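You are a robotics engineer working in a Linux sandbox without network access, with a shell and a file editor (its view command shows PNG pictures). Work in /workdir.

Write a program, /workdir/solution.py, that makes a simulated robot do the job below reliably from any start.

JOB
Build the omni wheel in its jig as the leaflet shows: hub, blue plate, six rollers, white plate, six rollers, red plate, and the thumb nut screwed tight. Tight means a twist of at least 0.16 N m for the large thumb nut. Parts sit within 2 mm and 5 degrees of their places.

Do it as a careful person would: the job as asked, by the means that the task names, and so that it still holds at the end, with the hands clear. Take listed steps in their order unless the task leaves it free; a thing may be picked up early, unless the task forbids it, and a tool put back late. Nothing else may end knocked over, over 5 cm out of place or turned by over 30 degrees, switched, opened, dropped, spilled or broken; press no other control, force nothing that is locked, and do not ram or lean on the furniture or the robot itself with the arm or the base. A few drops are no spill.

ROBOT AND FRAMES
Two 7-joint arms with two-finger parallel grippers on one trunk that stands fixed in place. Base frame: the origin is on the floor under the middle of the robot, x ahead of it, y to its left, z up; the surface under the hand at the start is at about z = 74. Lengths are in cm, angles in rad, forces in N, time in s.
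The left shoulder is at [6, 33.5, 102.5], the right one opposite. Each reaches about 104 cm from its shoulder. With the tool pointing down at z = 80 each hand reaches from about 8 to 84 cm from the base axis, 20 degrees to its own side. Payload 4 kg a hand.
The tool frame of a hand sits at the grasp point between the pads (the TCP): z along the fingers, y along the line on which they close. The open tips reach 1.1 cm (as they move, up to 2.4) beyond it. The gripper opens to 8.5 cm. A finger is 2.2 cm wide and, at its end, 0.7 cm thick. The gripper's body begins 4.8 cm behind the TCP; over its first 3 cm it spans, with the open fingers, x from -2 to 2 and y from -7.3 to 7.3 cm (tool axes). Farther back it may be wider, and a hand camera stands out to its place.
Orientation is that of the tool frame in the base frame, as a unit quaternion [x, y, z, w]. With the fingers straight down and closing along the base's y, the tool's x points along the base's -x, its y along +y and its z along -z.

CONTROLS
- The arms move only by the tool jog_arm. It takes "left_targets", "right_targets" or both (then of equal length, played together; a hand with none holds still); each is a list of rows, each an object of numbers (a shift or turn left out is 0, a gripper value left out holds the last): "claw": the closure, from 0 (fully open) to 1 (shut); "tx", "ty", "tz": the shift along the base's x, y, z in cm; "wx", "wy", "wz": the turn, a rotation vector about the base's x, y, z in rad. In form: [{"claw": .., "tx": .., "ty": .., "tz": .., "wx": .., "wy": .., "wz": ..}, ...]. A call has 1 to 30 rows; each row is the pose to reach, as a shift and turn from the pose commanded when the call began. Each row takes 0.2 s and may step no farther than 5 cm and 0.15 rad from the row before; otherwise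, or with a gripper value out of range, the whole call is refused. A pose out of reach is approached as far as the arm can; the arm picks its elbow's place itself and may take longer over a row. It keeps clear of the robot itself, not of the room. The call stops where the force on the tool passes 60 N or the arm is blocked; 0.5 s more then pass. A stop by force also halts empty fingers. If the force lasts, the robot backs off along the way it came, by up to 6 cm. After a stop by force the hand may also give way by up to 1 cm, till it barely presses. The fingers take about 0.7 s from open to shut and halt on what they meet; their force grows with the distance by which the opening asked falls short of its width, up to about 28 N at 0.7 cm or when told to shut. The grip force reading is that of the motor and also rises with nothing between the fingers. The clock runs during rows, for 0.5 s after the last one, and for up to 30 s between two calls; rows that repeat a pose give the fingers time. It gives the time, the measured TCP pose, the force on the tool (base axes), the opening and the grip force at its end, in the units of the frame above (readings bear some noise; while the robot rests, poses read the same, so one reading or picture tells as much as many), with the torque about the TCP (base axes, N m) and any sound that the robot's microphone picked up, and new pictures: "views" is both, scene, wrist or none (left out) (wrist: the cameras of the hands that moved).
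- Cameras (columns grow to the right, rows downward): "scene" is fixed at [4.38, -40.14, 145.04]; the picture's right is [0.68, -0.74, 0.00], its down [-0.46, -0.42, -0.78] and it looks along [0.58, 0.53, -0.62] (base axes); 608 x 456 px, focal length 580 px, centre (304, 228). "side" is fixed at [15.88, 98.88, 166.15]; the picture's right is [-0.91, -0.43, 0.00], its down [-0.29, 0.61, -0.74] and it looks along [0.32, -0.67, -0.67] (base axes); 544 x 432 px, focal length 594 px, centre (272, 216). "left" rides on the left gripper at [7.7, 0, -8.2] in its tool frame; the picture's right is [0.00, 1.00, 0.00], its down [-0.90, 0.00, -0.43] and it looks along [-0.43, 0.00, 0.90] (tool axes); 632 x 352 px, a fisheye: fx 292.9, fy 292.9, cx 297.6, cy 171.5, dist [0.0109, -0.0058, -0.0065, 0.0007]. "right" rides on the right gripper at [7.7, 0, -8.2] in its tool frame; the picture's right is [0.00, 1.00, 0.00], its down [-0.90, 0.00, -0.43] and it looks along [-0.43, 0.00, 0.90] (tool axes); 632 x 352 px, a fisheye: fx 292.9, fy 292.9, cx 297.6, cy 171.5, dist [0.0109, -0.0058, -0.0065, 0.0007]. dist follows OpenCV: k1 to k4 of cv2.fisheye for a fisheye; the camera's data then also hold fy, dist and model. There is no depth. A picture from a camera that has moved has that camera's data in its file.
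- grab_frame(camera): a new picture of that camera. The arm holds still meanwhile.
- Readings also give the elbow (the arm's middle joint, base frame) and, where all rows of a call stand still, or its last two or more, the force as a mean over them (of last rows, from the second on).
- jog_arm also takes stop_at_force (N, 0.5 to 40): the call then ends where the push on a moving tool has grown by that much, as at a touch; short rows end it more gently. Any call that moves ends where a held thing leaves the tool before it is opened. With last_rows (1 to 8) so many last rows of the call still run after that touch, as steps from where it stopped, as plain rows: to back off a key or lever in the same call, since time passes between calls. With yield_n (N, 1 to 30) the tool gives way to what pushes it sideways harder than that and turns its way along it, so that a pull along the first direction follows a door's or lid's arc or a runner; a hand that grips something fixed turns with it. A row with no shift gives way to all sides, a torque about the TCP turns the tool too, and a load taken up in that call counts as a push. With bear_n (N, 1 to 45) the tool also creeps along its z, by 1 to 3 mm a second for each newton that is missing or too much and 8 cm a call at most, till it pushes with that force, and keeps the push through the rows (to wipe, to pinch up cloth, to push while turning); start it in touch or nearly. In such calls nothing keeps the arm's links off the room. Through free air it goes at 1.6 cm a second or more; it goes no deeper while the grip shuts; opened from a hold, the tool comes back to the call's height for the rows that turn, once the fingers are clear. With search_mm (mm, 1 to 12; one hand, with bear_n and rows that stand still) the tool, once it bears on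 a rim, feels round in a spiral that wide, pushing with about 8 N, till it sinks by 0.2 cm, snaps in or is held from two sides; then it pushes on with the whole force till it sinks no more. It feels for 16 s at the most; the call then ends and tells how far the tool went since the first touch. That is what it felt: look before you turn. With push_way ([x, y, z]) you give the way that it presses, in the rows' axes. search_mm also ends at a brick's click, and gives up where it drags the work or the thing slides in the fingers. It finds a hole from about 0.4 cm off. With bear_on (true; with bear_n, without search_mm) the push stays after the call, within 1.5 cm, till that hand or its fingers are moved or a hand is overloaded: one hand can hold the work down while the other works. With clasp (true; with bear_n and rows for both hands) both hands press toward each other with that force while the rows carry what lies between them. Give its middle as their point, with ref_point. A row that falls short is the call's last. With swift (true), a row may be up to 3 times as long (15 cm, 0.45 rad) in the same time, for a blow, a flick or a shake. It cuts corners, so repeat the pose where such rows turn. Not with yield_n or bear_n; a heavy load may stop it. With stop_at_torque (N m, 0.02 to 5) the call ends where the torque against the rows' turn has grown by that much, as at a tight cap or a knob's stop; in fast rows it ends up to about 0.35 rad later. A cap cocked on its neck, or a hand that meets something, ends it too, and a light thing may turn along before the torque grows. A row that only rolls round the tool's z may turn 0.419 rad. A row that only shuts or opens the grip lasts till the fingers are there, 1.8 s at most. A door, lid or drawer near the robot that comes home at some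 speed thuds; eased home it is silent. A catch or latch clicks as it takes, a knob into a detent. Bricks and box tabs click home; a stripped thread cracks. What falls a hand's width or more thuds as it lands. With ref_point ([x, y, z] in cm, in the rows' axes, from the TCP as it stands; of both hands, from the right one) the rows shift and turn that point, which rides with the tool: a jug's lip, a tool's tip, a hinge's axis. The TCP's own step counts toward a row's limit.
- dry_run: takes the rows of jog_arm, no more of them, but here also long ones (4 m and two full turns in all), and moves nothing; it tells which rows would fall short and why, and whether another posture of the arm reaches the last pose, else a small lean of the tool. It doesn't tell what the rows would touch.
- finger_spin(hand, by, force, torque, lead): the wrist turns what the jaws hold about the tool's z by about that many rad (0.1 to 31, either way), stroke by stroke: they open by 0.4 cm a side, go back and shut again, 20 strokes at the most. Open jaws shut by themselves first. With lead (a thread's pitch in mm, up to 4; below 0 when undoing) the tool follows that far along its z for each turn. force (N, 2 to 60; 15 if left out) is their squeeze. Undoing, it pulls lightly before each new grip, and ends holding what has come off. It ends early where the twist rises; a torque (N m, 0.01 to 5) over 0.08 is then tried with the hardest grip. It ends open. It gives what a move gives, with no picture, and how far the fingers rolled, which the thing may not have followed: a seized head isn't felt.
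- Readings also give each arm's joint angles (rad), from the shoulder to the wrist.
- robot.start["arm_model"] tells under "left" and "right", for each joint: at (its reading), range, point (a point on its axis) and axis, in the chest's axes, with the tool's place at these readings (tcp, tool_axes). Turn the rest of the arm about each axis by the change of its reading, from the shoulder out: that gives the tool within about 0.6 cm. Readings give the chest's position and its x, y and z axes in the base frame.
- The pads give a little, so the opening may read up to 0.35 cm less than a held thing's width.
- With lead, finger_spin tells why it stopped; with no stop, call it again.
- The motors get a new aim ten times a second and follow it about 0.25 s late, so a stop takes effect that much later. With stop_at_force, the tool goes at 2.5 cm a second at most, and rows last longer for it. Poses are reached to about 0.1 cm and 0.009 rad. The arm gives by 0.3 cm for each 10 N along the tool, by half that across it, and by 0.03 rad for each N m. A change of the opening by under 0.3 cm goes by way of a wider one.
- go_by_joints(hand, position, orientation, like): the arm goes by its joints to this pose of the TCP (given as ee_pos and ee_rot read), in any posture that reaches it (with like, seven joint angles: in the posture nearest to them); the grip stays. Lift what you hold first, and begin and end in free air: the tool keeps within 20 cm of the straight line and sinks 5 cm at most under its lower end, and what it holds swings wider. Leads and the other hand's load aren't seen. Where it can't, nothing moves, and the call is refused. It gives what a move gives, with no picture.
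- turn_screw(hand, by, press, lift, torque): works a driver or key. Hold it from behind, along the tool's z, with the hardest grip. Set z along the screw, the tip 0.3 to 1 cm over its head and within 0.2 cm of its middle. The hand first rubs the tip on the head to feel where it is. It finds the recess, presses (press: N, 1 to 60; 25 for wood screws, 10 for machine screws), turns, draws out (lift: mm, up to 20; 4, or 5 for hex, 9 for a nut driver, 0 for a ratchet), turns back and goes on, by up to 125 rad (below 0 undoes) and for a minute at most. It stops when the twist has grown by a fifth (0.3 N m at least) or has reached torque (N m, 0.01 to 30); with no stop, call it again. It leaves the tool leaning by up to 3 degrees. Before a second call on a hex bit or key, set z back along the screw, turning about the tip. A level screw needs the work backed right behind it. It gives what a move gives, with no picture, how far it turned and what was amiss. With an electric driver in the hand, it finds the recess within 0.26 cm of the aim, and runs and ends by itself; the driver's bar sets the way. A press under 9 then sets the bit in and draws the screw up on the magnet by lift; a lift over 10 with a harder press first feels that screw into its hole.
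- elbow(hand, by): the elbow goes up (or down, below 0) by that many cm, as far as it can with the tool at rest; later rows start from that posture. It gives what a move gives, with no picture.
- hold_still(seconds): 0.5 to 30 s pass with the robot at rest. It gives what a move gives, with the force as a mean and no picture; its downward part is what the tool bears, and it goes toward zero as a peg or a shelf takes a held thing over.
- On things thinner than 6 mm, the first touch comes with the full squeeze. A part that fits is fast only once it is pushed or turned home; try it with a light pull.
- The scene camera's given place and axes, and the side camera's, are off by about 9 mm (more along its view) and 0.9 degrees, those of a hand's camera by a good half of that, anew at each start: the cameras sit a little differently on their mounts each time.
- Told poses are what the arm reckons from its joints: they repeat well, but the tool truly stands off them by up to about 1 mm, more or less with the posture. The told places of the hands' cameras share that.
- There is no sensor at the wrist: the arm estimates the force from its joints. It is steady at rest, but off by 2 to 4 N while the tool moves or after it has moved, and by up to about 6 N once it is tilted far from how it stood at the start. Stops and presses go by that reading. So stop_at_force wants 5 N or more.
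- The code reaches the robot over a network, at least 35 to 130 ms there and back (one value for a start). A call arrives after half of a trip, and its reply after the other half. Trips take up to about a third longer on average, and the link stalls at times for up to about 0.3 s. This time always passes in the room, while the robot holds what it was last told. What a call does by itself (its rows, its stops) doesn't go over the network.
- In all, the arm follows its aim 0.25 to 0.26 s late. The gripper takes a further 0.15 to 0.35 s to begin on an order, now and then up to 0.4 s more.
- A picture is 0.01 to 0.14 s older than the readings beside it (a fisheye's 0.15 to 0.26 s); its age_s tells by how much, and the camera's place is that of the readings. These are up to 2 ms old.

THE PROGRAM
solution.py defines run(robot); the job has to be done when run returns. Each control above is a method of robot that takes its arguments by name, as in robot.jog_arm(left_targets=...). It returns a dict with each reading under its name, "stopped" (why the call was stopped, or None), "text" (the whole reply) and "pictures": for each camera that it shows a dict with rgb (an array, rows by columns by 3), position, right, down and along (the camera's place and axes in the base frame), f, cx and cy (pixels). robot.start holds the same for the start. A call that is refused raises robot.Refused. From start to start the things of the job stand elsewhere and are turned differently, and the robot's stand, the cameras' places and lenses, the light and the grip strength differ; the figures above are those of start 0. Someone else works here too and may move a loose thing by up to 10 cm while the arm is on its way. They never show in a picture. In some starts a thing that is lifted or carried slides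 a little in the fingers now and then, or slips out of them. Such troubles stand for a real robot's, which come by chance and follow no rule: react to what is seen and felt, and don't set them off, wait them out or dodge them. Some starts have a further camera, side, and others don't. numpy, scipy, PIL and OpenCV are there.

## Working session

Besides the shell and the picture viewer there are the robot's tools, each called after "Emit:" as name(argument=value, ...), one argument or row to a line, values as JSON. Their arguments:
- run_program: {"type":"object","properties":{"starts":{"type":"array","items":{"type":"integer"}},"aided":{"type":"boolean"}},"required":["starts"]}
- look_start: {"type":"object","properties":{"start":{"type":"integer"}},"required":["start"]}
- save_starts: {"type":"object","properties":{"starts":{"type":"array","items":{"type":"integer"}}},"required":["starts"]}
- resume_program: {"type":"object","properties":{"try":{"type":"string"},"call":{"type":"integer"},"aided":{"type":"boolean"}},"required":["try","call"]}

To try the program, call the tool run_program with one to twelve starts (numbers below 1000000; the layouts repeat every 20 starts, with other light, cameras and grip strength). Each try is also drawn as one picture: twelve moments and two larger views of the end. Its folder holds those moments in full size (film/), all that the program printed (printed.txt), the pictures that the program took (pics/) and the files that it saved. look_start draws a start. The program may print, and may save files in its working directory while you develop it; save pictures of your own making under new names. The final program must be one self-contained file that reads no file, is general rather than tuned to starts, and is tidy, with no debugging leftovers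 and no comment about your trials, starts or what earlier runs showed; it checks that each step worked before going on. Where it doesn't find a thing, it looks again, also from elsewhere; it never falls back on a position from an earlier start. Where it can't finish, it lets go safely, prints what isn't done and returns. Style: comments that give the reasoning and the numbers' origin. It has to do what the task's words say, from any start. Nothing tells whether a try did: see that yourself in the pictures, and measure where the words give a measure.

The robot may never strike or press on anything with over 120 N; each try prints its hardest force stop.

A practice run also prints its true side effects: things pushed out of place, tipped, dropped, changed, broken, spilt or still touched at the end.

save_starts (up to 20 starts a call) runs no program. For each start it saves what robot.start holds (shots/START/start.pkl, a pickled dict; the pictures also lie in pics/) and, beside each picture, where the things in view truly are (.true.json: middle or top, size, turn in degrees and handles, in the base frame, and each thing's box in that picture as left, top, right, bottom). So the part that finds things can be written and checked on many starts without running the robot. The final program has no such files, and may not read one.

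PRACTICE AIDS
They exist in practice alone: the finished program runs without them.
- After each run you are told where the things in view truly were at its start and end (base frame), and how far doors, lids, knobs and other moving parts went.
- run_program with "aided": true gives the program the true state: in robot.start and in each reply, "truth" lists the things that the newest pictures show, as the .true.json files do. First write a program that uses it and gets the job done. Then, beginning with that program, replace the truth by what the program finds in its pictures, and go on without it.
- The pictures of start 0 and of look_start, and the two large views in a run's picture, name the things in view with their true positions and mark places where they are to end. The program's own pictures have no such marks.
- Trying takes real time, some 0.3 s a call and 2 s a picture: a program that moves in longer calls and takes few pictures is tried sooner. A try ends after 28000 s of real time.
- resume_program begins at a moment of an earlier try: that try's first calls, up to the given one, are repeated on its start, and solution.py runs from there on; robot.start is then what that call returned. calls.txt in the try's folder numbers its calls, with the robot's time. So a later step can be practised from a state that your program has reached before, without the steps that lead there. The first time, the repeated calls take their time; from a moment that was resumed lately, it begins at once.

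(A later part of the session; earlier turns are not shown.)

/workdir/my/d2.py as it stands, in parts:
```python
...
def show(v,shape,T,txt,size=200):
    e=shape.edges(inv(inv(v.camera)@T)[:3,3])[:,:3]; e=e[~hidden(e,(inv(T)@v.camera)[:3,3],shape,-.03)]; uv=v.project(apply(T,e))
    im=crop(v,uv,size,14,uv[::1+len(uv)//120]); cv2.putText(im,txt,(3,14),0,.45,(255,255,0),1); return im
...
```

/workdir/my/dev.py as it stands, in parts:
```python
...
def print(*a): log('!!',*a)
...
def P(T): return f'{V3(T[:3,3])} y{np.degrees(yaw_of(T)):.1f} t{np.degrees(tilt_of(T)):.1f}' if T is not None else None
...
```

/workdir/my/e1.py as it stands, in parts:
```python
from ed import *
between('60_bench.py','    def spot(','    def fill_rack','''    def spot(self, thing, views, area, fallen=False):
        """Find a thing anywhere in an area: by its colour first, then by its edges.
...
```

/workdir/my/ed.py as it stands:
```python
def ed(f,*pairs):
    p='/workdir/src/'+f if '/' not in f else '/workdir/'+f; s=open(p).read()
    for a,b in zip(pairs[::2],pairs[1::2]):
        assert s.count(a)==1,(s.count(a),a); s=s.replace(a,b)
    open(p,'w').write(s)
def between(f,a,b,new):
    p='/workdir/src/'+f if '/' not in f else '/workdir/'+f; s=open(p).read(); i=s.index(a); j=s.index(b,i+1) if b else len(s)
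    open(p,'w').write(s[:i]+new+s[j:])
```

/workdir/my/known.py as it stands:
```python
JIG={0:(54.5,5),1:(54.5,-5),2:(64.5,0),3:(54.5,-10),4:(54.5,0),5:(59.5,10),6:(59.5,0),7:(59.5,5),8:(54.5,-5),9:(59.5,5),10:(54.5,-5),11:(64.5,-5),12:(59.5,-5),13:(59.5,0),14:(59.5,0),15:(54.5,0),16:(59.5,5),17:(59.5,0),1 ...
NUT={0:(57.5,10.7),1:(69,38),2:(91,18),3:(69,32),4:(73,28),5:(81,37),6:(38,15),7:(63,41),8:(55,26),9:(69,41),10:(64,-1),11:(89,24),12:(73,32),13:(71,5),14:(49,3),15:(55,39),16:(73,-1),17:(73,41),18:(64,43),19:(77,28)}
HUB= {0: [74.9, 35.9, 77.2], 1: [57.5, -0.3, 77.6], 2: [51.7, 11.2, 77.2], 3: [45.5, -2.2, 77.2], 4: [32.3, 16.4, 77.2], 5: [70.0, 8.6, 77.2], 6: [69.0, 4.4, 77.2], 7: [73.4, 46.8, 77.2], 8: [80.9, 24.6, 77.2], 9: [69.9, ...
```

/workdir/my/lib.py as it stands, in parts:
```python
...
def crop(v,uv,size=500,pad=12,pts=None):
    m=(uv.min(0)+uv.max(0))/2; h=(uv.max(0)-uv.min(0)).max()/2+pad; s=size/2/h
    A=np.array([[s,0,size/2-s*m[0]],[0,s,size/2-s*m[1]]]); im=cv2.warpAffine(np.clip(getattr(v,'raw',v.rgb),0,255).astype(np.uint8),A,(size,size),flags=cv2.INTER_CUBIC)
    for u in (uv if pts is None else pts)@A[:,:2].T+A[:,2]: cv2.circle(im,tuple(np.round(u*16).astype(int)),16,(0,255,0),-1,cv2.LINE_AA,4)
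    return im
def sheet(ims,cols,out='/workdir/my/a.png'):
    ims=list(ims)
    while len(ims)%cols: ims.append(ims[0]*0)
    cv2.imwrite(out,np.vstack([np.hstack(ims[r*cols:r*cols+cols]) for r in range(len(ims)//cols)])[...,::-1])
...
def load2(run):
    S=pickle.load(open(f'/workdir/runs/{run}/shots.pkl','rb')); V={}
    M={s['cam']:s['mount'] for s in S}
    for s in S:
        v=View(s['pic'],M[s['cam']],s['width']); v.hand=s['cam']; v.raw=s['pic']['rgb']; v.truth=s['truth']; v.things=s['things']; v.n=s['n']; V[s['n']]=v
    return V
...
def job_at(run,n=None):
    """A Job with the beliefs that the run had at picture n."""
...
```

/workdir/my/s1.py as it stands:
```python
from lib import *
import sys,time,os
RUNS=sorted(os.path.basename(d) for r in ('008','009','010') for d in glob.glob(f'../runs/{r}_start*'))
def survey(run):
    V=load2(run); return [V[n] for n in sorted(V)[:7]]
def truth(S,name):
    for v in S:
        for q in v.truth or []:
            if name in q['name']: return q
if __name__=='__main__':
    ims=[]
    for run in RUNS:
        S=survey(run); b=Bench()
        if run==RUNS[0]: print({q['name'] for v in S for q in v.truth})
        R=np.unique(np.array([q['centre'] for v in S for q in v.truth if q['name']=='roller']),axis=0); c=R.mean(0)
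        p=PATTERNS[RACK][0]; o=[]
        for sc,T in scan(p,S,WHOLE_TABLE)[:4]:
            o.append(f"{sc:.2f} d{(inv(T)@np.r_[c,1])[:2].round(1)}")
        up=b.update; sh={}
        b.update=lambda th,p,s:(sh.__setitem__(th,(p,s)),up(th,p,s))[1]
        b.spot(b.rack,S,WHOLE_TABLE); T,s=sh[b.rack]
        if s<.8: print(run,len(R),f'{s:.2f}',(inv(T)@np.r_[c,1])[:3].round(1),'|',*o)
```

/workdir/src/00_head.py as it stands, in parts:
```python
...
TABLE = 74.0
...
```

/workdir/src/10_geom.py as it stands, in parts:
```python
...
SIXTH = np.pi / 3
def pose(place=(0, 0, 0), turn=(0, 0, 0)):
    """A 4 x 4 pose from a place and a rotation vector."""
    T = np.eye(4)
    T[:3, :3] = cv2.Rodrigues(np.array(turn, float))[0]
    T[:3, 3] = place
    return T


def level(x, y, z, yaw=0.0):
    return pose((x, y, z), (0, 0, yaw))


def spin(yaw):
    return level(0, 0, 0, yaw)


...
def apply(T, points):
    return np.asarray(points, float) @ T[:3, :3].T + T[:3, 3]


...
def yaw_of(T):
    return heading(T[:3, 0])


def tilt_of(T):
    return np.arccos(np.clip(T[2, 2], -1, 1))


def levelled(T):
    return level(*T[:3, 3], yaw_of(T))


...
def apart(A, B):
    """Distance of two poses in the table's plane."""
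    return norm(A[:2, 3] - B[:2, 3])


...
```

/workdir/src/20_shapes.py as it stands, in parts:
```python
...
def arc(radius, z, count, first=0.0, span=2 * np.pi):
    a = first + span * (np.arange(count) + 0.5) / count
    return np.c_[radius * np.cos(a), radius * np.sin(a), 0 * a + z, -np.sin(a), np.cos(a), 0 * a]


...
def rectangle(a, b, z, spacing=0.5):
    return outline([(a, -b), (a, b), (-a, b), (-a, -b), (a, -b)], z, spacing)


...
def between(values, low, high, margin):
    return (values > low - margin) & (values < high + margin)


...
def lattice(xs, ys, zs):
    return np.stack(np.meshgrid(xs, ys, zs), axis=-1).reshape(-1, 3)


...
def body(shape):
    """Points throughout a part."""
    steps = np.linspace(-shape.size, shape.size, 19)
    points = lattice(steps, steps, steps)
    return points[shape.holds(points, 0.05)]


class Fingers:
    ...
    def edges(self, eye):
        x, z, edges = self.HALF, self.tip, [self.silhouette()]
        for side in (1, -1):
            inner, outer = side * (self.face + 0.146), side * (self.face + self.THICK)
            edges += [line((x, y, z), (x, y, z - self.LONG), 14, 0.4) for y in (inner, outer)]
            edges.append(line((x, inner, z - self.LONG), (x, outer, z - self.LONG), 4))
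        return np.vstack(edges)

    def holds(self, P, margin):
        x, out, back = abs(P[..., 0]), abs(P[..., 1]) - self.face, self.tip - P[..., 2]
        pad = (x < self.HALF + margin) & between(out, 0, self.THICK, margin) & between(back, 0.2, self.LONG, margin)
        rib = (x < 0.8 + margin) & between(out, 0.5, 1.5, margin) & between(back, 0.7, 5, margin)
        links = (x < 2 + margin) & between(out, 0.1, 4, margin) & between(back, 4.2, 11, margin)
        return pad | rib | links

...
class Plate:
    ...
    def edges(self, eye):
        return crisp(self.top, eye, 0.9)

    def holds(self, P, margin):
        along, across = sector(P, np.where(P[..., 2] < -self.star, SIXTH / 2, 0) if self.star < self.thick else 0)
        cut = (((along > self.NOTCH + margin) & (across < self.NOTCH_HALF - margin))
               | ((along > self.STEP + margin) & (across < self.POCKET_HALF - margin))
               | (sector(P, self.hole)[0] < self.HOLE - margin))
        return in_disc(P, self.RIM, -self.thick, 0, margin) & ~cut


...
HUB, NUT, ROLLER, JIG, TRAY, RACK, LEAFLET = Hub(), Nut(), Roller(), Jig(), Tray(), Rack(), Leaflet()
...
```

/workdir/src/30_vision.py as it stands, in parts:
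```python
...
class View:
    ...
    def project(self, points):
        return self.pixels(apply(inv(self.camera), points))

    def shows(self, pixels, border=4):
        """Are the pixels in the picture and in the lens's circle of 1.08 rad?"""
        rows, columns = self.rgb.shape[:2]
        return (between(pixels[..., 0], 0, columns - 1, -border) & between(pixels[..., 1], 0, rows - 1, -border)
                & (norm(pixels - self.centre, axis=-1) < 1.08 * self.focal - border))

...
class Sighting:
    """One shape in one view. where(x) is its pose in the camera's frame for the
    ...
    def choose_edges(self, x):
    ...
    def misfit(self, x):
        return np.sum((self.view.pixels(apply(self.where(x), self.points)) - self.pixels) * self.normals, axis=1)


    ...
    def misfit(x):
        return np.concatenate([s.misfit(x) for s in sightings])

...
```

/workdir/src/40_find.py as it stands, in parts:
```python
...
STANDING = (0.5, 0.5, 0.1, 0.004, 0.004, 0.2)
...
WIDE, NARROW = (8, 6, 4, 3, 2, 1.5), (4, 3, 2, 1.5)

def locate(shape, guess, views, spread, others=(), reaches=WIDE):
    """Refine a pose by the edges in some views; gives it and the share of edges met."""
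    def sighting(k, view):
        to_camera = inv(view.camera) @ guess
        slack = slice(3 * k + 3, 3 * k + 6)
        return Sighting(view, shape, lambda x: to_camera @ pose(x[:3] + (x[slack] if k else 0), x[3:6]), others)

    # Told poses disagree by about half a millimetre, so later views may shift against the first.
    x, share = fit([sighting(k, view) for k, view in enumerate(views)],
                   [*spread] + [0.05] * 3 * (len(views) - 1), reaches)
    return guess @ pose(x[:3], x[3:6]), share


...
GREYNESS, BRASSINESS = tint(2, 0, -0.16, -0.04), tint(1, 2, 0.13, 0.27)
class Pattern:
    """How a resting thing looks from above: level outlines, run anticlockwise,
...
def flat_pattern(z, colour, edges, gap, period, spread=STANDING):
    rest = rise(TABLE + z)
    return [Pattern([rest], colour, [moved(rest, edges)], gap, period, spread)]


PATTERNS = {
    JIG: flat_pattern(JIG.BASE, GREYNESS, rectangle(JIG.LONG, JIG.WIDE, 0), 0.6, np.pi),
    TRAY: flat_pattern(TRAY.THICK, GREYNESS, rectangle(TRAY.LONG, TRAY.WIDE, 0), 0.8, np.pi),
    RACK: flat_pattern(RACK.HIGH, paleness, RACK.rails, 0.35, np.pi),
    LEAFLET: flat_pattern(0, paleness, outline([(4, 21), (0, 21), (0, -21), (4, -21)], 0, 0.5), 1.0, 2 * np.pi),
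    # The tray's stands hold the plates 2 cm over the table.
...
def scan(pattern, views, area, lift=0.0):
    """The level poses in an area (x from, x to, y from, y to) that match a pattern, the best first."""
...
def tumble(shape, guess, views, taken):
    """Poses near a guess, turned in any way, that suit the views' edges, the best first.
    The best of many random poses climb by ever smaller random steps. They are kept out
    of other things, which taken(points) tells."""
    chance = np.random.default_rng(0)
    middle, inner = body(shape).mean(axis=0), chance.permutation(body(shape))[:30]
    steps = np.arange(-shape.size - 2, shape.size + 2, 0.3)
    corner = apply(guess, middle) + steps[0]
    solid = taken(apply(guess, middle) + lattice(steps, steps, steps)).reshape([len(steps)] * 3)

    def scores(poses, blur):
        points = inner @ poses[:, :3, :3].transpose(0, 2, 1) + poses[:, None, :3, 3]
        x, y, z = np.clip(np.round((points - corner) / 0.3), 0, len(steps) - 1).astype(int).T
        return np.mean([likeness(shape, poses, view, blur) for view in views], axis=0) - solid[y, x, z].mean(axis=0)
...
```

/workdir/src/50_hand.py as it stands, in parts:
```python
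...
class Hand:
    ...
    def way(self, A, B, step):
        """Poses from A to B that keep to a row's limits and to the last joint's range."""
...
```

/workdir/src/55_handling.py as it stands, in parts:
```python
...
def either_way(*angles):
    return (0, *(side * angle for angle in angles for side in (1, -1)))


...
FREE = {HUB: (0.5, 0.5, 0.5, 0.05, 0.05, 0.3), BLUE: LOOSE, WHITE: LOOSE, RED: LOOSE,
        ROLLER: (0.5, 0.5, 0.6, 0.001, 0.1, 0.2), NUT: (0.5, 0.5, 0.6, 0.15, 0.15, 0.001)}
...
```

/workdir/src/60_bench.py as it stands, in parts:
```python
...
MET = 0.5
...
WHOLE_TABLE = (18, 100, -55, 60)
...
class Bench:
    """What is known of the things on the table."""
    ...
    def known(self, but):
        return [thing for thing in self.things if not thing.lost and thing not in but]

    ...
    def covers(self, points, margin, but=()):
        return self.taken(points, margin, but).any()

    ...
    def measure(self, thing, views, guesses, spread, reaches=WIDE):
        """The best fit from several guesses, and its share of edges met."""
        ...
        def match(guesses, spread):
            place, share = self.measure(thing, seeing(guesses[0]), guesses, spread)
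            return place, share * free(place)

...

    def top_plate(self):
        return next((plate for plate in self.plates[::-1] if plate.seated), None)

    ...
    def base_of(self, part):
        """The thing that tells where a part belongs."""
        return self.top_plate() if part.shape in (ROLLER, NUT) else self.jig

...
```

```bash
cd /workdir/my; grep -n -B1 -A6 "refine thumb" ../runs/009_start22/log.txt | cut -c1-170 | head -30; grep -h -A3 "refine thumb" ../runs/009_start{31,16,19}/log.txt ../runs/010_start{36,39}/log.txt | grep -E "refine|grip|width" | cut -c1-120; cat mock.py; grep -h settle ../runs/010_start2[34]/log.txt | cut -c1-260 | head -8
```

```text
20-[66] LAND blue plate [63.1, -1.0, 77.0] -86.00 19 moved 1.69
21:[70] refine thumb nut 0.57 (92.20,18.76,75.37) y-0.2 t4.6 
22-[70] !! no hand can get at it
23-[74] refine white plate 0.96 (62.84,31.30,78.46) y0.1 t0.1 err(0,-0,1) tt0
24-[74] grip left lean0 roll4.8
25-[82] width 5.52
26-[89] LAND white plate [70.1, -6.8, 76.7] -88.00 15 moved 10.10
27-[93] refine red plate 0.32 (75.81,17.73,76.89) y0.1 t0.3 err(-1,1,1) tt0
[166] refine thumb nut 0 (73.13,-1.23,75.09) y-0.0 t0.0 
[179] refine thumb nut 0.78 (73.04,-1.15,74.79) y0.6 t17.1 
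[186] refine thumb nut 0 (73.04,-1.15,74.79) y0.6 t17.1 
[196] refine thumb nut 0.06 (73.34,-1.31,75.69) y0.0 t2.7 
[209] refine thumb nut 0.83 (73.05,-1.14,74.80) y0.2 t16.9 
[213] refine thumb nut 0.92 (73.12,-1.11,74.85) y-0.0 t2.6 
[219] refine red plate 0.12 (70.92,23.08,77.34) y57.6 t4.4 err(-5,13,1) tt0
[70] refine thumb nut 0.42 (82.93,25.44,75.20) y179.7 t3.8 
[81] refine thumb nut 0.38 (82.91,25.64,74.94) y58.3 t21.2 
[92] refine thumb nut 0.36 (82.86,25.87,74.23) y-60.3 t18.7 
[103] refine thumb nut 0.38 (82.85,25.90,74.43) y-121.1 t18.8 
[114] refine thumb nut 0.37 (82.88,25.79,74.36) y-60.9 t15.9 
[124] refine thumb nut 0.35 (82.86,25.40,75.39) y-120.4 t5.5 
[128] refine white plate 0.97 (57.77,26.34,78.40) y-0.1 t0.2 err(-0,0,0) tt0
[128] grip left lean0 roll0.7
[79] refine thumb nut 0.77 (73.23,-1.12,75.09) y0.1 t3.6 
[79] grip left lean9 roll3.2
[81] width 3.15
[68] refine thumb nut 0.89 (82.93,25.37,75.06) y-119.5 t0.6 
[68] grip left lean11 roll3.3
[70] width 3.20
import sys,os,time,pickle
from lib import *
import known,tr
LEAF=pickle.load(open('/workdir/my/leaf.pkl','rb'))
def layout(i):
    t=tr.truth(i); W={}; r=np.radians
    J=known.JIG[i]; W['jig']=level(*J,74.4,np.pi/2); W['leaflet']=LEAF.get(i,level(J[0]+25,J[1]-5,74))
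    for n,k,sh,o in (('blue plate','lower plate',BLUE,0),('white plate','middle plate',WHITE,30),('red plate','upper plate',RED,30)): W[n]=level(*t[k]['centre'][:2],76+sh.thick,r(t[k]['yaw']+o))
    y=r(t['upper plate']['yaw']+90); W['tray']=level(*t['upper plate']['centre'][:2],75,y)@level(-6.8,6.8,0,np.pi/2)
    W['rack']=level(*np.mean([q['centre'] for q in t['rollers']],0)[:2],76.25,r(t['rollers'][0]['yaw']+90))
    for k,s in enumerate(RACK.slots): W[f'roller {k+1}']=W['rack']@s
    h=t['hex hub']; W['hub']=level(*h['centre'],r(h['yaw']))@rise(-3.2)
    if i==10: W['hub']=level(*h['centre'],r(101))@pitch(r(99))@rise(-3.2)
    n=np.add(known.NUT[i],(1,.5)); z=75.3+(i in(7,8,17))+.4*(i==0); W['thumb nut']=level(*n,z)
    if i==9: W['thumb nut']=level(73,41,z)
    if i==11: W['thumb nut']=level(91.5,24.5,z)
    if i==18: W['thumb nut']=level(64.38,43.59,75.66,r(25))@pitch(r(43))
    return W
class Refused(Exception): pass
class Fake:
    Refused=Refused
    def __init__(s,i,W=None):
        st=pickle.load(open(f'/workdir/shots/{i}/start.pkl','rb')); s.W=W or layout(i); s.t=0; s.n=0; s.pics=0
        s.T={h:pose(st[h+'_ee_pos'])@DOWN for h in('left','right')}; s.w=dict(left=8.53,right=8.53); s.held={}; s.start=st; s.spun=0; s.notes=[]
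    def rep(s,stopped=None):
        s.n+=1; r=dict(stopped=stopped,text='',time_s=s.t)
        for h,T in s.T.items(): r.update({h+'_ee_pos':T[:3,3].copy(),h+'_ee_rot':Rotation.from_matrix(T[:3,:3]).as_quat(),h+'_grip_width':s.w[h],h+'_joint angles':[0]*6+[np.pi-[x for x in s.job.hands if x.side==h][0].roll(T)]})
        return r
    def go_by_joints(s,hand,position,orientation,like): s.T[hand]=pose(position,Rotation.from_quat(orientation).as_rotvec()); return s.rep()
    def finger_spin(s,hand,**k):
        s.spun+=1; s.t+=20; T=s.W['thumb nut']; T[2,3]=max(81.4,T[2,3]-.29); return s.rep('the twist at the wrist rose to the torque asked for' if s.spun>2 else None)
    def jog_arm(s,left_targets=None,right_targets=None,**k):
        h='left' if left_targets else 'right'; rows=left_targets or right_targets; T0=s.T[h]; H=[x for x in s.job.hands if x.side==h][0]; assert len(rows)<=30
        s.t+=.65+.2*len(rows); shape={t.name:t.shape for t in s.job.bench.things}
        for r in rows:
            T=pose(turn=[r['wx'],r['wy'],r['wz']])@T0; T[:3,3]=T0[:3,3]+[r['tx'],r['ty'],r['tz']]; A=s.T[h]
            assert norm((T-A)[:3,3])<=5 and norm(turn_of(T@inv(A)))<=.15,('row',norm(turn_of(T@inv(A))))
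            if norm(H.arm(T))>73.3: s.notes.append(f'far{norm(H.arm(T)):.1f}')
            if abs(H.roll(T)-H.roll(A))>1: s.notes.append('ROLL')
            if h in s.held:
                n,hold=s.held[h]; Q=T@hold; sh=shape[n]; low=Q[2,3]-HANDLING[sh].stand if tilt_of(Q)<.3 else apply(Q,body(sh))[:,2].min()
                if 'stop_at_force' in k and (low<73.99 or n=='thumb nut' and apart(Q,s.W['jig'])<1 and low<80.89): return s.rep('force')
                s.W[n]=Q
            s.T[h]=T
            if 'claw' in r:
                w=8.53*(1-r['claw'])
                if w<.1 and h not in s.held:
                    p=apply(T,(0,0,1.8)); n=min((t.name for t in s.job.bench.parts),key=lambda n:norm(apply(s.W[n],HANDLING[shape[n]].pinch[:3,3])-p))
                    s.held[h]=n,inv(T)@s.W[n]; s.w[h]=HANDLING[shape[n]].width
                    lean=np.degrees(tilt_of(T@DOWN))
                    if lean>1 or (h=='right')!=n.startswith('roll'): s.notes.append(f'{n}:{h[0]}{lean:.0f}')
                elif w>=.1:
                    s.w[h]=w
                    if h in s.held:
                        n=s.held.pop(h)[0]
                        if apart(s.W[n],s.W['jig'])>7: s.notes.append(f'aside{np.degrees(tilt_of(T@DOWN)):.0f}')
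                        elif n.startswith('roll'): s.W[n][2,3]=76.5 if s.W[n][2,3]<78 else 78.9; s.W[n]=levelled(s.W[n])
        return s.rep()
def play(i,W=None):
    R=Fake(i,W); t=time.time()
    class V:
        def __init__(s,h): s.tool=R.T[h.side]; R.pics+=1
    Hand.look=lambda h:V(h); globals_=run.__globals__; globals_['calibrate']=lambda v:(TOLD_MOUNT,1)
    def measure(b,th,views,guesses,*a,**k):
        tw=[np.eye(4)] if th.shape not in HANDLING else HANDLING[th.shape].twins
        T=min((R.W[th.name]@w for w in tw),key=lambda T:norm(T-guesses[0])); return (T,.9) if norm((T-guesses[0])[:3,3])<1.2 else (guesses[0],.2)
    Bench.measure=measure; Bench.spot=lambda b,th,*a,**k:b.update(th,R.W[th.name].copy(),.9)
    if not hasattr(Job,'_i'): Job._i=Job.__init__
    def init(j,r): Job._i(j,r); r.job=j
    Job.__init__=init
    out=[]; globals_['print']=lambda *a:out.append(str(a[0]))
    run(R); globals_.pop('print')
    print(i,f'{R.t:.0f}s calls{R.n} pics{R.pics} cpu{time.time()-t:.0f}',*dict.fromkeys(R.notes),*[o for o in dict.fromkeys(out) if 'is built' not in o])
if __name__=='__main__':
    for i in map(int,sys.argv[1:]) if sys.argv[1:] else range(20): play(i)
[36] settle (0.1,-0.5,0.1)a(0.0,0.0,0.0) (0.2,-0.6,0.4)a(-0.1,0.3,-0.0) (0.2,-0.6,0.3)a(0.2,-0.6,0.3) (-0.5,0.3,0.2)a(0.1,-0.2,0.1) (-0.5,0.2,0.2)a(0.4,-0.4,0.0) (1.3,0.3,-0.6)a(1.3,0.3,-0.6) (-0.7,0.1,0.1)a(-0.7,0.1,0.1)
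[69] settle (-0.4,0.3,-0.7)a(0.0,0.0,0.0) (-0.3,0.2,0.7)a(0.2,-0.2,0.4) (-0.4,0.2,-0.2)a(0.4,-0.3,-0.0) (0.4,-1.0,-0.2)a(0.7,-0.4,0.1) (-0.4,-0.0,-0.4)a(0.4,0.2,0.2) (-0.2,-0.1,-0.2)a(0.7,0.2,0.4)
[78] settle (0.0,-0.2,-0.1)a(0.0,0.0,0.0)
[49] settle (0.0,0.4,-0.2)a(0.0,0.0,0.0) (0.1,0.4,0.0)a(-0.0,-0.3,0.1) (0.1,0.4,-0.1)a(-0.1,-0.5,0.1) (0.5,-1.3,-0.4)a(-0.2,-0.8,0.1) (0.2,0.6,0.5)a(-0.5,0.0,0.4) (-0.6,-0.6,-0.2)a(-0.7,-0.4,0.1) (-0.3,-0.2,-0.1)a(-0.3,-0.0,0.2)
[63] settle (-0.5,0.1,-0.1)a(0.0,0.0,0.0) (-0.4,0.1,0.0)a(0.3,-0.1,0.1) (0.8,-0.7,0.3)a(0.5,-0.2,0.0) (-0.1,0.0,0.0)a(-0.0,0.2,-0.1)
[67] settle (0.2,0.2,-0.2)a(0.0,0.0,0.0)
[205] settle (-0.2,0.2,0.3)a(0.0,0.0,0.0) (-0.0,0.2,0.5)a(0.1,-0.1,-0.2) (-0.1,0.2,0.4)a(0.1,-0.3,-0.5) (-0.1,0.2,0.4)a(-0.1,0.2,0.4) (0.6,-0.3,-0.8)a(-0.0,0.1,0.2) (-0.1,0.2,0.4)a(-0.4,0.3,0.6) (-0.1,0.2,0.2)a(-0.3,0.1,0.4)
[238] settle (-0.1,0.4,0.2)a(0.0,0.0,0.0) (-0.1,0.4,0.4)a(0.0,-0.2,-0.1) (-0.1,0.4,0.3)a(0.1,-0.4,-0.3) (-0.1,-1.2,-1.2)a(0.1,-0.7,-0.5) (-0.1,0.3,0.1)a(0.2,0.1,0.3)
```

```bash
cd /workdir/my; grep -l "refine thumb nut 0.42" ../runs/009*/log.txt; python - <<'EOF'
from d2 import *
ims=[]
for run,ns in (('009_start19',(68,70,81)),('009_start16',(68,70,81)),('009_start22',(68,70))):
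    V=load2(run)
    for n in ns:
        if n not in V: continue
        v=V[n]; T=v.things[-1][1]; uv=v.project(apply(T,arc(2.2,0,12)[:,:3])); im=crop(v,uv,280,4,uv[:0]); cv2.putText(im,f'{run[-2:]}:{n}',(3,14),0,.5,(255,255,0),1); ims.append(im)
sheet(ims,5)
EOF
```

```text
../runs/009_start19/log.txt
```

View /workdir/my/a.png

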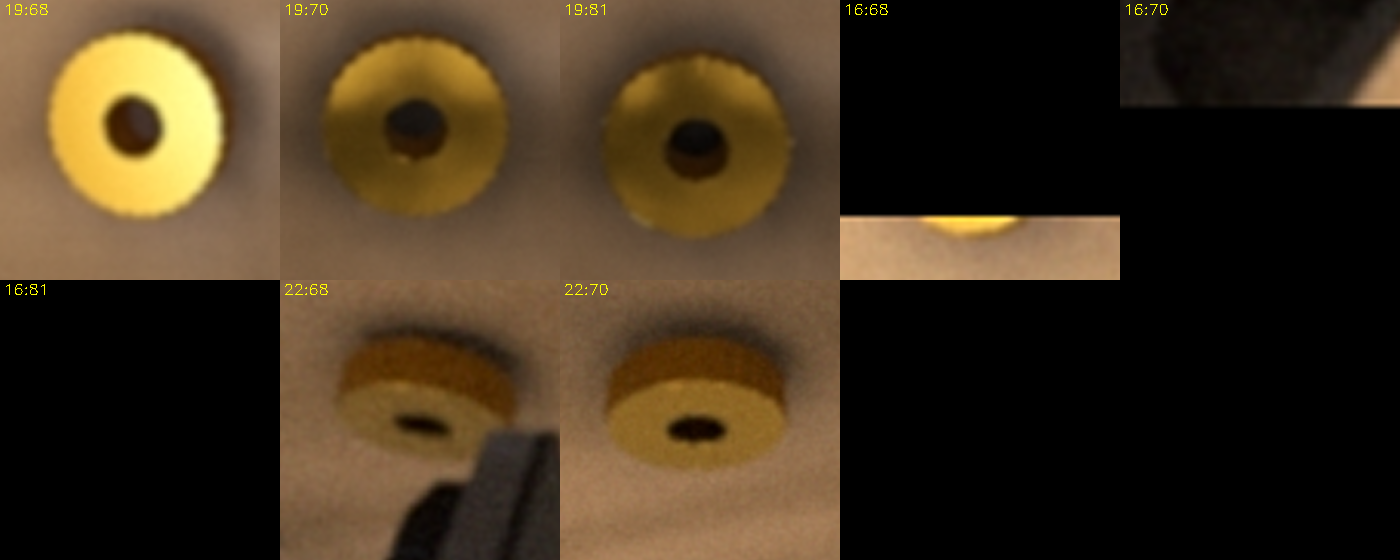

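```bash
cd /workdir/my; head -32 ../runs/009_start19/log.txt | cut -c1-150 | grep -v settle; python - <<'EOF'
from d2 import *
ims=[]
for run,ns in (('009_start19',(70,68)),('009_start22',(70,68))):
    V=load2(run); j=job_at(run,70); b=j.bench; G=b.nut.place; print(P(G))
    for vs in ([V[70]],[V[68]],[V[70],V[68]]):
        for R in (WIDE,NARROW):
            T,s=b.measure(b.nut,vs,[level(x,y,0)@G for x in (0,.5,-.5) for y in (0,.5,-.5)],FREE[NUT],R); print([v.n for v in vs],len(R),round(s,2),P(T))
    for v in vs: ims.append(show(v,NUT,T,'',300))
sheet(ims,4)
EOF
```

```text
[17] survey [np.float64(0.95), np.float64(0.92)]
[17] spot leaflet True 0.97 (79.69,-0.46,74.45) y-3.0 t0.2 
[17] spot jig True 0.96 (59.38,-4.89,74.35) y90.2 t0.3 
[17] spot rack True 0.87 (59.41,-28.55,76.29) y84.3 t0.1 
[17] spot blue plate True 0.74 (57.70,12.82,77.01) y30.0 t0.5 err(-1,1,0) tt0
[17] spot white plate True 0.87 (57.68,26.36,78.50) y-0.1 t0.3 err(-1,1,1) tt0
[17] spot red plate True 0.79 (70.72,12.82,76.83) y-0.1 t0.6 err(-1,1,-0) tt0
[17] spot tray True 0.86 (63.87,19.62,74.94) y90.0 t0.2 
[17] spot thumb nut True 0.80 (82.72,25.35,75.30) y179.7 t1.5 
[17] spot hub True 0.75 (69.12,-2.92,73.84) y-4.8 t0.2 err(-1,1,-2) tt0
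[17] EXP A
[22] refine hub 0.79 (69.13,-2.95,74.14) y-4.0 t0.2 err(-1,0,1) tt0
[22] grip right lean0 roll1.0
[24] width 1.92
[47] survey [np.float64(0.95), np.float64(0.92)]
[47] LAND hub [59.5, -5.0, 77.7] 90.00 0 moved 39.45
[51] refine blue plate 0.97 (57.80,12.81,76.97) y30.0 t0.2 err(-0,1,-0) tt0
[51] grip left lean0 roll0.4
[59] width 5.48
[66] LAND blue plate [59.5, -5.0, 76.3] -90.00 0 moved 0.12
[70] refine thumb nut 0.42 (82.93,25.44,75.20) y179.7 t3.8 
[76] spot thumb nut True 0.70 (83.06,25.41,74.97) y60.3 t2.0 
[81] refine thumb nut 0.38 (82.91,25.64,74.94) y58.3 t21.2 
[87] spot thumb nut True 0.71 (83.05,25.40,74.99) y-60.2 t0.8 
[92] refine thumb nut 0.36 (82.86,25.87,74.23) y-60.3 t18.7 
[98] spot thumb nut True 0.71 (83.06,25.38,74.92) y-120.8 t5.1 
[103] refine thumb nut 0.38 (82.85,25.90,74.43) y-121.1 t18.8 
[109] spot thumb nut True 0.71 (83.02,25.40,75.05) y-60.5 t1.9 
[114] refine thumb nut 0.37 (82.88,25.79,74.36) y-60.9 t15.9 
[120] spot thumb nut True 0.69 (83.04,25.41,75.06) y-120.4 t3.1 
[124] refine thumb nut 0.35 (82.86,25.40,75.39) y-120.4 t5.5 
[124] !! it does not stay where it is seen
[82.72 25.35 75.3 ] y179.7 t0.0
[70] 6 0.28 [82.92 25.44 75.17] y179.7 t5.1
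[70] 4 0.28 [82.92 25.44 75.16] y179.7 t5.3
[68] 6 0.7 [82.94 25.53 75.13] y-179.2 t17.5
[68] 4 0.81 [82.95 25.52 75.17] y-179.2 t18.2
[70, 68] 6 0.42 [82.93 25.44 75.2 ] y179.7 t3.8
[70, 68] 4 0.42 [82.93 25.44 75.16] y179.7 t2.1
[91.92 19.   75.46] y-0.3 t0.0
[70] 6 0.21 [91.4  19.14 75.51] y-0.5 t7.6
[70] 4 0.24 [91.42 19.23 75.03] y-0.5 t5.3
[68] 6 0.92 [92.35 18.6  75.27] y-0.2 t4.9
[68] 4 0.93 [92.23 18.73 75.36] y-0.2 t4.6
[70, 68] 6 0.57 [92.2  18.76 75.37] y-0.2 t4.6
[70, 68] 4 0.59 [92.21 18.76 75.37] y-0.2 t4.5
```

```bash
cd /workdir/my; python - <<'EOF'
from d2 import *
ims=[]
for run in ('009_start19','009_start22'):
    V=load2(run); j=job_at(run,70); b=j.bench; G=b.nut.place; v=V[70]
    T,s=b.measure(b.nut,[V[70],V[68]],[G],FREE[NUT])
    print(P(v.camera),v.fingers.face,P(b.leaflet.place))
    for o in ([],[(LEAFLET,b.leaflet.place)]):
        S=Sighting(v,NUT,lambda x:inv(v.camera)@T,o); S.choose_edges(0); print(S.in_view,len(S.edges)); S.match(0,3); print(S.misfit(0).round(1))
    ims.append(np.array(v.raw,np.uint8))
sheet(ims,2)
EOF
```

```text
[87.41 25.55 90.31] y-89.8 t165.7 2.632 [79.69 -0.46 74.45] y-3.0 t0.0
71 71
[-3.2 -3.1 -2.5 -2.4 -1.9 -1.9 -1.6 -1.4 -1.  -0.8 -0.3 -0.5  0.3 -0.2 -0.3 -0.   0.1  0.   0.2  0.2  0.2  0.  -0.1  0.2  0.1  0.1  0.1  0.2  0.2  0.1 -0.2 -0.6  0.2
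 -0.7 -0.8 -2.2 -1.8 -1.1 -1.5 -1.9 -2.2 -2.6 -1.3 -1.  -0.6 -0.3  0.1  0.6  1.   1.   1.2  1.4  1.2  1.2  1.2  1.4  0.6 -0.1 -0.4 -1.8 -1.5 -0.  -0.1 -0.5]
71 71
[-3.2 -3.1 -2.5 -2.4 -1.9 -1.9 -1.6 -1.4 -1.  -0.8 -0.3 -0.5  0.3 -0.2 -0.3 -0.   0.1  0.   0.2  0.2  0.2  0.  -0.1  0.2  0.1  0.1  0.1  0.2  0.2  0.1 -0.2 -0.6  0.2
 -0.7 -0.8 -2.2 -1.8 -1.1 -1.5 -1.9 -2.2 -2.6 -1.3 -1.  -0.6 -0.3  0.1  0.6  1.   1.   1.2  1.4  1.2  1.2  1.2  1.4  0.6 -0.1 -0.4 -1.8 -1.5 -0.  -0.1 -0.5]
[80.34 25.7  83.13] y59.4 t126.0 2.632 [ 75.69 -11.63  74.55] y-7.0 t0.0
83 83
[-2.  -1.5 -2.3 -1.2 -2.3 -2.2 -2.7 -1.1 -1.  -2.6 -2.1 -2.4 -2.  -2.1 -1.6 -1.4 -1.2 -0.7 -0.1  0.1  0.4  0.3  0.6  0.7  1.   1.5  1.5 -1.1  0.6  0.5 -0.4 -0.  -0.8
 -1.  -1.1 -1.1 -1.3 -1.8 -2.  -1.7 -2.7 -1.4 -2.3 -2.2 -1.5 -1.8 -1.7 -2.  -2.4 -2.4 -2.  -1.6 -1.1 -0.6 -0.3  0.3  0.8  1.5  1.7  0.9 -0.4 -1.  -1.4 -1.7 -1.5  0.2
  0.4  2.7  3.2 -1.   3.1 -1.9 -1.7 -1.5 -0.9 -0.5  0.8 -0.2  1.   0.6]
83 83
[-2.  -1.5 -2.3 -1.2 -2.3 -2.2 -2.7 -1.1 -1.  -2.6 -2.1 -2.4 -2.  -2.1 -1.6 -1.4 -1.2 -0.7 -0.1  0.1  0.4  0.3  0.6  0.7  1.   1.5  1.5 -1.1  0.6  0.5 -0.4 -0.  -0.8
 -1.  -1.1 -1.1 -1.3 -1.8 -2.  -1.7 -2.7 -1.4 -2.3 -2.2 -1.5 -1.8 -1.7 -2.  -2.4 -2.4 -2.  -1.6 -1.1 -0.6 -0.3  0.3  0.8  1.5  1.7  0.9 -0.4 -1.  -1.4 -1.7 -1.5  0.2
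  0.4  2.7  3.2 -1.   3.1 -1.9 -1.7 -1.5 -0.9 -0.5  0.8 -0.2  1.   0.6]
```

View /workdir/my/a.png

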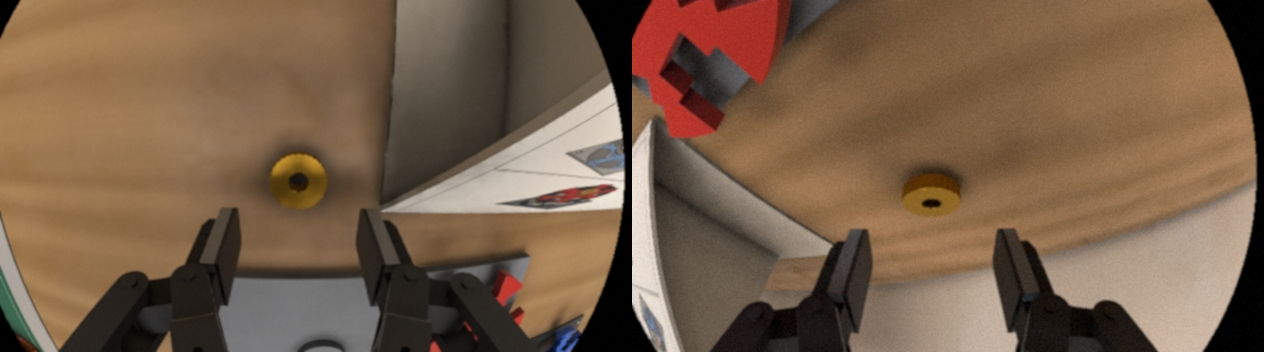

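```bash
cd /workdir/my; python - <<'EOF'
from d2 import *
ims=[]
for run in ('009_start19','009_start22'):
    V=load2(run); j=job_at(run,70); b=j.bench; G=b.nut.place; v=V[70]
    T,s=b.measure(b.nut,[V[70]],[G],FREE[NUT]); print(s,P(T))
    for k in range(3):
        T2,s=locate(NUT,T,[v],FREE[NUT],(),NARROW); print('  ',s,P(T2))
    S=Sighting(v,NUT,lambda x:inv(v.camera)@T,[]); S.choose_edges(0); S.match(0,3); print(S.misfit(0).round(1))
    uv=v.project(apply(T,S.edges[:,:3])); ims+=[crop(v,uv,350,8),crop(v,uv,350,8,S.pixels)]
sheet(ims,4)
EOF
```

```text
0.22435897435897434 [82.92 25.44 75.13] y179.6 t5.0
   0.9066666666666666 [82.87 25.43 74.83] y179.2 t10.6
   0.9066666666666666 [82.87 25.43 74.83] y179.2 t10.6
   0.9066666666666666 [82.87 25.43 74.83] y179.2 t10.6
[-1.4 -1.1 -1.1 -1.1 -0.8 -1.  -0.7 -0.9 -0.9 -0.8 -0.6 -0.5 -0.2 -0.3  0.4 -0.  -0.   0.2  0.3  0.5  0.5  0.4  0.4  0.2  0.   0.3  0.   0.1  0.1  0.   0.2  0.1  0.1
 -0.3  0.  -0.   0.1 -0.8 -0.8  0.4 -0.1  0.4  0.3 -0.1 -0.2 -0.9 -0.6 -1.1 -0.2 -0.1  0.5  0.5  0.5  1.   1.   1.   1.2  1.1  0.9  0.5  0.8  0.8  0.5  0.3 -0.   0.2
 -0.6 -0.6 -1.  -1.4 -1.6 -1.6 -1.7 -2.  -2.3 -2.1 -1.7 -1.3 -0.7 -0.1]
0.12048192771084336 [91.96 19.09 75.37] y-0.7 t9.8
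   0.9156626506024096 [92.35 18.67 75.19] y-0.2 t1.0
   0.9156626506024096 [92.35 18.67 75.19] y-0.2 t1.0
   0.9156626506024096 [92.35 18.67 75.19] y-0.2 t1.0
[ 3.   1.6  2.2  1.4  1.2 -1.4 -1.9 -2.4 -2.8 -2.8 -1.   3.1 -2.6 -2.3 -0.9 -0.1  0.9  1.5  1.8  2.4  2.7  3.1  2.9  0.5  1.8  0.6  0.6  0.8  0.2  0.3  0.6  0.9  1.1
  0.7  1.5  1.6  3.   2.4  3.1  3.1  2.6  0.3 -2.5 -1.8 -0.7  0.1  3.   3.   1.9  1.5  1.4  1.5  1.6 -0.2  0.6  0.5  0.6  1.6  0.2  2.3 -2.9 -2.2 -1.5 -0.5  0.5 -0.6
  0.2 -0.3]
```

View /workdir/my/a.png

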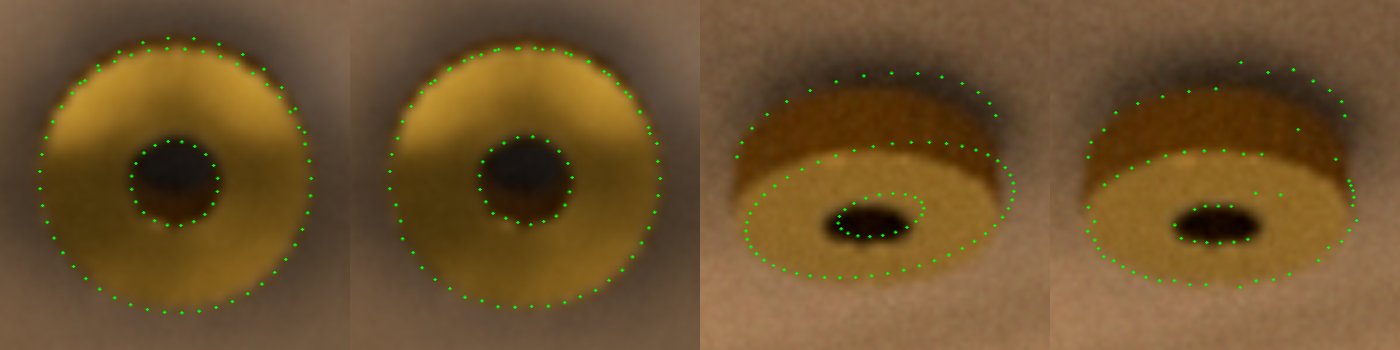

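```bash
cd /workdir/my; python - <<'EOF'
from d2 import *
for run in ('009_start19','009_start22'):
    V=load2(run); j=job_at(run,70); b=j.bench; G=b.nut.place; v=V[70]
    for o in b.known([b.nut]):
        S=Sighting(v,NUT,lambda x:inv(v.camera)@G,[(o.shape,o.place)]); S.choose_edges(0)
        if S.in_view>len(S.edges): print(o.name,S.in_view,len(S.edges))
    for R in (WIDE,NARROW,WIDE[:2],WIDE[:3],WIDE[:4]):
        T2,s=locate(NUT,G,[v],FREE[NUT],(),R); print('  ',s,P(T2))
EOF
```

```text
blue plate 81 7
   0.9066666666666666 [82.87 25.43 74.83] y179.7 t10.0
   0.9210526315789473 [82.87 25.43 74.83] y179.8 t9.5
   0.8765432098765432 [82.87 25.43 74.83] y179.8 t9.0
   0.9102564102564102 [82.87 25.43 74.83] y179.7 t9.5
   0.8947368421052632 [82.87 25.43 74.82] y179.8 t9.9
blue plate 83 6
   0.9036144578313253 [92.35 18.67 75.19] y-0.3 t1.0
   0.9156626506024096 [92.36 18.67 75.18] y-0.3 t1.0
   0.8433734939759037 [92.28 18.72 75.23] y-0.3 t0.8
   0.927710843373494 [92.38 18.66 75.17] y-0.3 t1.0
   0.891566265060241 [92.36 18.67 75.18] y-0.3 t1.0
```

```bash
cd /workdir/my; cat > e2.py <<'EOF'
from ed import *
ed('20_shapes.py','''    """Points throughout a part."""
    steps = np.linspace(-shape.size, shape.size, 19)
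    points = lattice(steps, steps, steps)
    return points[shape.holds(points, 0.05)]
''','''    """Points strewn evenly throughout a shape."""
    points = np.random.default_rng(0).uniform(-shape.size, shape.size, (100000, 3))
    return points[shape.holds(points, 0.05)][:400]
''')
ed('40_find.py','''    RACK: flat_pattern(RACK.HIGH, paleness, RACK.rails, 0.35, np.pi),
''','''    # The rack is square; only its rails tell which way it is turned.
    RACK: [Pattern([level(0, 0, TABLE + RACK.HIGH, yaw) for yaw in (0, np.pi / 2)], GREYNESS,
                   [rectangle(RACK.HALF, RACK.HALF, TABLE + RACK.HIGH + RACK.FLOOR)], 0.6, np.pi / 2, STANDING)],
''',"body(shape).mean(axis=0), chance.permutation(body(shape))[:30]","body(shape).mean(axis=0), body(shape)[:30]",
"others=(), reaches=WIDE):","others, reaches):")
between('60_bench.py','    def measure(','    def top_plate','''    def measure(self, thing, views, guesses, spread, searches=(NARROW, WIDE)):
        """The best fit from several guesses, and its share of edges met."""
        others = [(other.shape, other.place) for other in self.known([thing, self.tray])
                  if apart(other.place, guesses[0]) < other.shape.size + thing.shape.size + 4]
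        best = guesses[0], 0
        for guess, reaches in product(guesses, searches):
            best = max(best, locate(thing.shape, guess, views, spread, others, reaches), key=second)
            if best[1] > 0.85:
                break
        return best

    def update(self, thing, place, share, needed=MET):
        """Take over a fit if it is good. Under 3 degrees, a tilt is the fit's own error."""
        if share > needed:
            if thing.shape is ROLLER:
                place = place @ pose(turn=(-np.arctan2(place[2, 1], place[2, 2]), 0, 0))
            thing.place, thing.lost = levelled(place) if tilt_of(place) < 0.05 else place, False
        return share > needed

    def refine(self, thing, views):
        """Find a part again within a centimetre of where it is expected."""
        yaws = either_way(SIXTH / 3) if thing is self.hub else (0,)
        guesses = [level(x, y, 0) @ thing.place @ spin(yaw)
                   for x, y in ((0, 0), (0.5, 0), (-0.5, 0), (0, 0.5), (0, -0.5)) for yaw in yaws]
        # The rack's rails fix a roller's height and tilt, which one picture tells badly.
        spread = (0.5, 0.5, 0.02, 0.001, 0.005, 0.05) if thing.racked else FREE[thing.shape]
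        return self.update(thing, *self.measure(thing, views, guesses, spread))

    def refine_base(self, part, views):
        """The base can only have turned a little; the rest is the camera's error."""
        base = self.base_of(part)
        self.update(base, *self.measure(base, views, [base.place], (0.2, 0.2, 0.03, 0.002, 0.002, 0.05)))

    def spot(self, thing, views, area=WHOLE_TABLE, fallen=False):
        """The best fit anywhere in an area, found by colour first and then by edges, and its
        share. What has fallen may lie on other things, up to the hub's top, and turned in any way."""
        middle = body(thing.shape).mean(axis=0, keepdims=True)
        lifts = (0,) if not fallen else (-2, 0, 2, 4) if thing in self.plates else (0, 1.5, 3, 4.5)

        def free(T):
            return not self.covers(apply(T, middle), 0, [thing, self.hub])

        def seeing(T):
            showing = [view for view in views if view.shows(view.project(apply(T, middle)), 15).all()]
            return sorted(showing or views, key=lambda view: norm((view.camera - T)[:3, 3]))[:3]

        def match(guesses, spread):
            place, share = self.measure(thing, seeing(guesses[0]), guesses, spread)
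            return place, share * free(place)

        matches, hints = [(0, None, 0)], []
        for pattern in PATTERNS[thing.shape] if views else []:
            peaks = [peak for lift in lifts for peak in scan(pattern, views, area, lift)]
            peaks = ((score, T) for score, T in sorted(peaks, key=first, reverse=True) if free(T @ pattern.rests[0]))
            for rank, (score, T) in enumerate(islice(peaks, 4 * len(lifts))):
                place, share = match([T @ rest for rest in pattern.rests], pattern.spread)
                matches.append((share if fallen else share + score, place, share))
                hints.append((rank, T @ pattern.rests[0]))
        for _, hint in sorted(hints, key=first):
            if fallen and max(matches, key=first)[2] < SURE:
                place, share = match(tumble(thing.shape, hint, seeing(hint), self.taken)[:8], FREE[thing.shape])
                matches.append((share, place, share))
        return max(matches, key=first)[1:]

    def take_stock(self, views):
        """Find all that is not in the wheel. Rollers that lie in the rack go where it goes."""
        for thing in (self.leaflet, self.jig, self.rack, *self.plates, self.tray, self.nut, self.hub):
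            if thing.lost or not (thing.seated or thing is self.jig):
                self.update(thing, *self.spot(thing, views), MET if thing.place is None else SURE)
        for roller, slot in zip(self.rollers, [] if self.rack.lost else RACK.slots):
            place = level(*self.rack.place[:2, 3], TABLE + RACK.HIGH, yaw_of(self.rack.place)) @ slot
            if roller.racked and (roller.place is None or apart(roller.place, place) > 0.5):
                roller.place, roller.lost = place, False

''')
EOF
python e2.py; cat > s3.py <<'EOF'
from s1 import *
A={}
for run in RUNS[int(sys.argv[1])::2]:
    S=survey(run); b=Bench(); t=time.time(); up=b.update; sh={}
    b.update=lambda th,p,s,*a:(sh.__setitem__(th.name[:3],s),up(th,p,s,*a))[1]
    b.take_stock(S)
    for k in sh: A.setdefault(k,[]).append(sh[k])
    q=truth(S,'hub'); print(run[-2:],f'{time.time()-t:.0f}s hub e{norm(apply(b.hub.place,(0,0,3.2))-q["centre"]):.1f} nut',None if b.nut.lost else b.nut.place[:3,3].round(1),None if b.nut.lost else round(np.degrees(tilt_of(b.nut.place))),f'{sh["thu"]:.2f}',end='; ')
print({k:round(float(min(v)),2) for k,v in A.items()})
EOF
(OMP_NUM_THREADS=1 python s3.py 0 > o0 & OMP_NUM_THREADS=1 python s3.py 1 > o1; wait; cat o0 o1)
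```

```text
t0 15s hub e0.1 nut [57.4 10.8 75.7] 0 0.95; 10 15s hub e0.2 nut [64.7 -1.3 75.4] 0 0.81; 12 17s hub e0.1 nut [73.5 32.  76.3] 0 0.80; 18 17s hub e0.1 nut [64.3 43.6 75.9] 44 0.76; t5 15s hub e0.2 nut [81.8 36.8 75.4] 0 0.84; t8 14s hub e0.1 nut [55.4 25.6 76.3] 0 0.99; 13 15s hub e0.1 nut [71.3  6.  75.4] 0 0.90; 16 14s hub e0.3 nut [73.1 -1.2 75.1] 0 0.88; 19 16s hub e0.2 nut [82.7 25.4 75.3] 0 0.80; t3 13s hub e0.1 nut [70.7 32.8 75.5] 0 0.81; t4 14s hub e0.2 nut [73.9 28.  75.2] 0 0.94; 23 17s hub e0.2 nut [70.8 33.  75.5] 0 0.82; 26 15s hub e0.2 nut [37.8 15.4 75.4] 0 0.93; 34 13s hub e0.2 nut [48.7  3.5 75.3] 0 0.94; 37 14s hub e0.0 nut [73.1 40.9 76.3] 0 0.90; {'lea': 0.87, 'jig': 0.86, 'rac': 0.86, 'blu': 0.68, 'whi': 0.76, 'red': 0.78, 'tra': 0.82, 'thu': 0.76, 'hub': 0.66}
t1 15s hub e0.1 nut [69.7 38.6 75.3] 0 0.94; 11 15s hub e0.2 nut None None 0.48; 15 15s hub e0.1 nut [55.5 40.5 75.3] 0 0.92; t2 17s hub e0.2 nut [91.4 19.  75.7] 0 0.58; t7 14s hub e0.2 nut [62.9 40.2 76.2] 0 0.88; t9 18s hub e0.2 nut [68.6 41.2 76.3] 0 0.94; 14 14s hub e0.1 nut [48.8  3.4 75.3] 0 0.94; 17 15s hub e0.2 nut [72.9 40.7 76.4] 0 0.96; 22 15s hub e0.1 nut [91.9 19.  75.4] 0 0.55; 31 13s hub e0.2 nut None None 0.50; t6 14s hub e0.2 nut [37.7 15.5 75.4] 0 0.91; 24 13s hub e0.2 nut [74.  28.1 75.3] 0 0.94; 33 14s hub e0.1 nut [71.2  6.  75.4] 0 0.92; 36 13s hub e0.2 nut [73.1 -1.2 75.3] 0 0.92; 39 13s hub e0.2 nut [82.9 25.3 75.3] 0 0.86; {'lea': 0.87, 'jig': 0.89, 'rac': 0.84, 'blu': 0.7, 'whi': 0.76, 'red': 0.71, 'tra': 0.81, 'thu': 0.48, 'hub': 0.61}
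```

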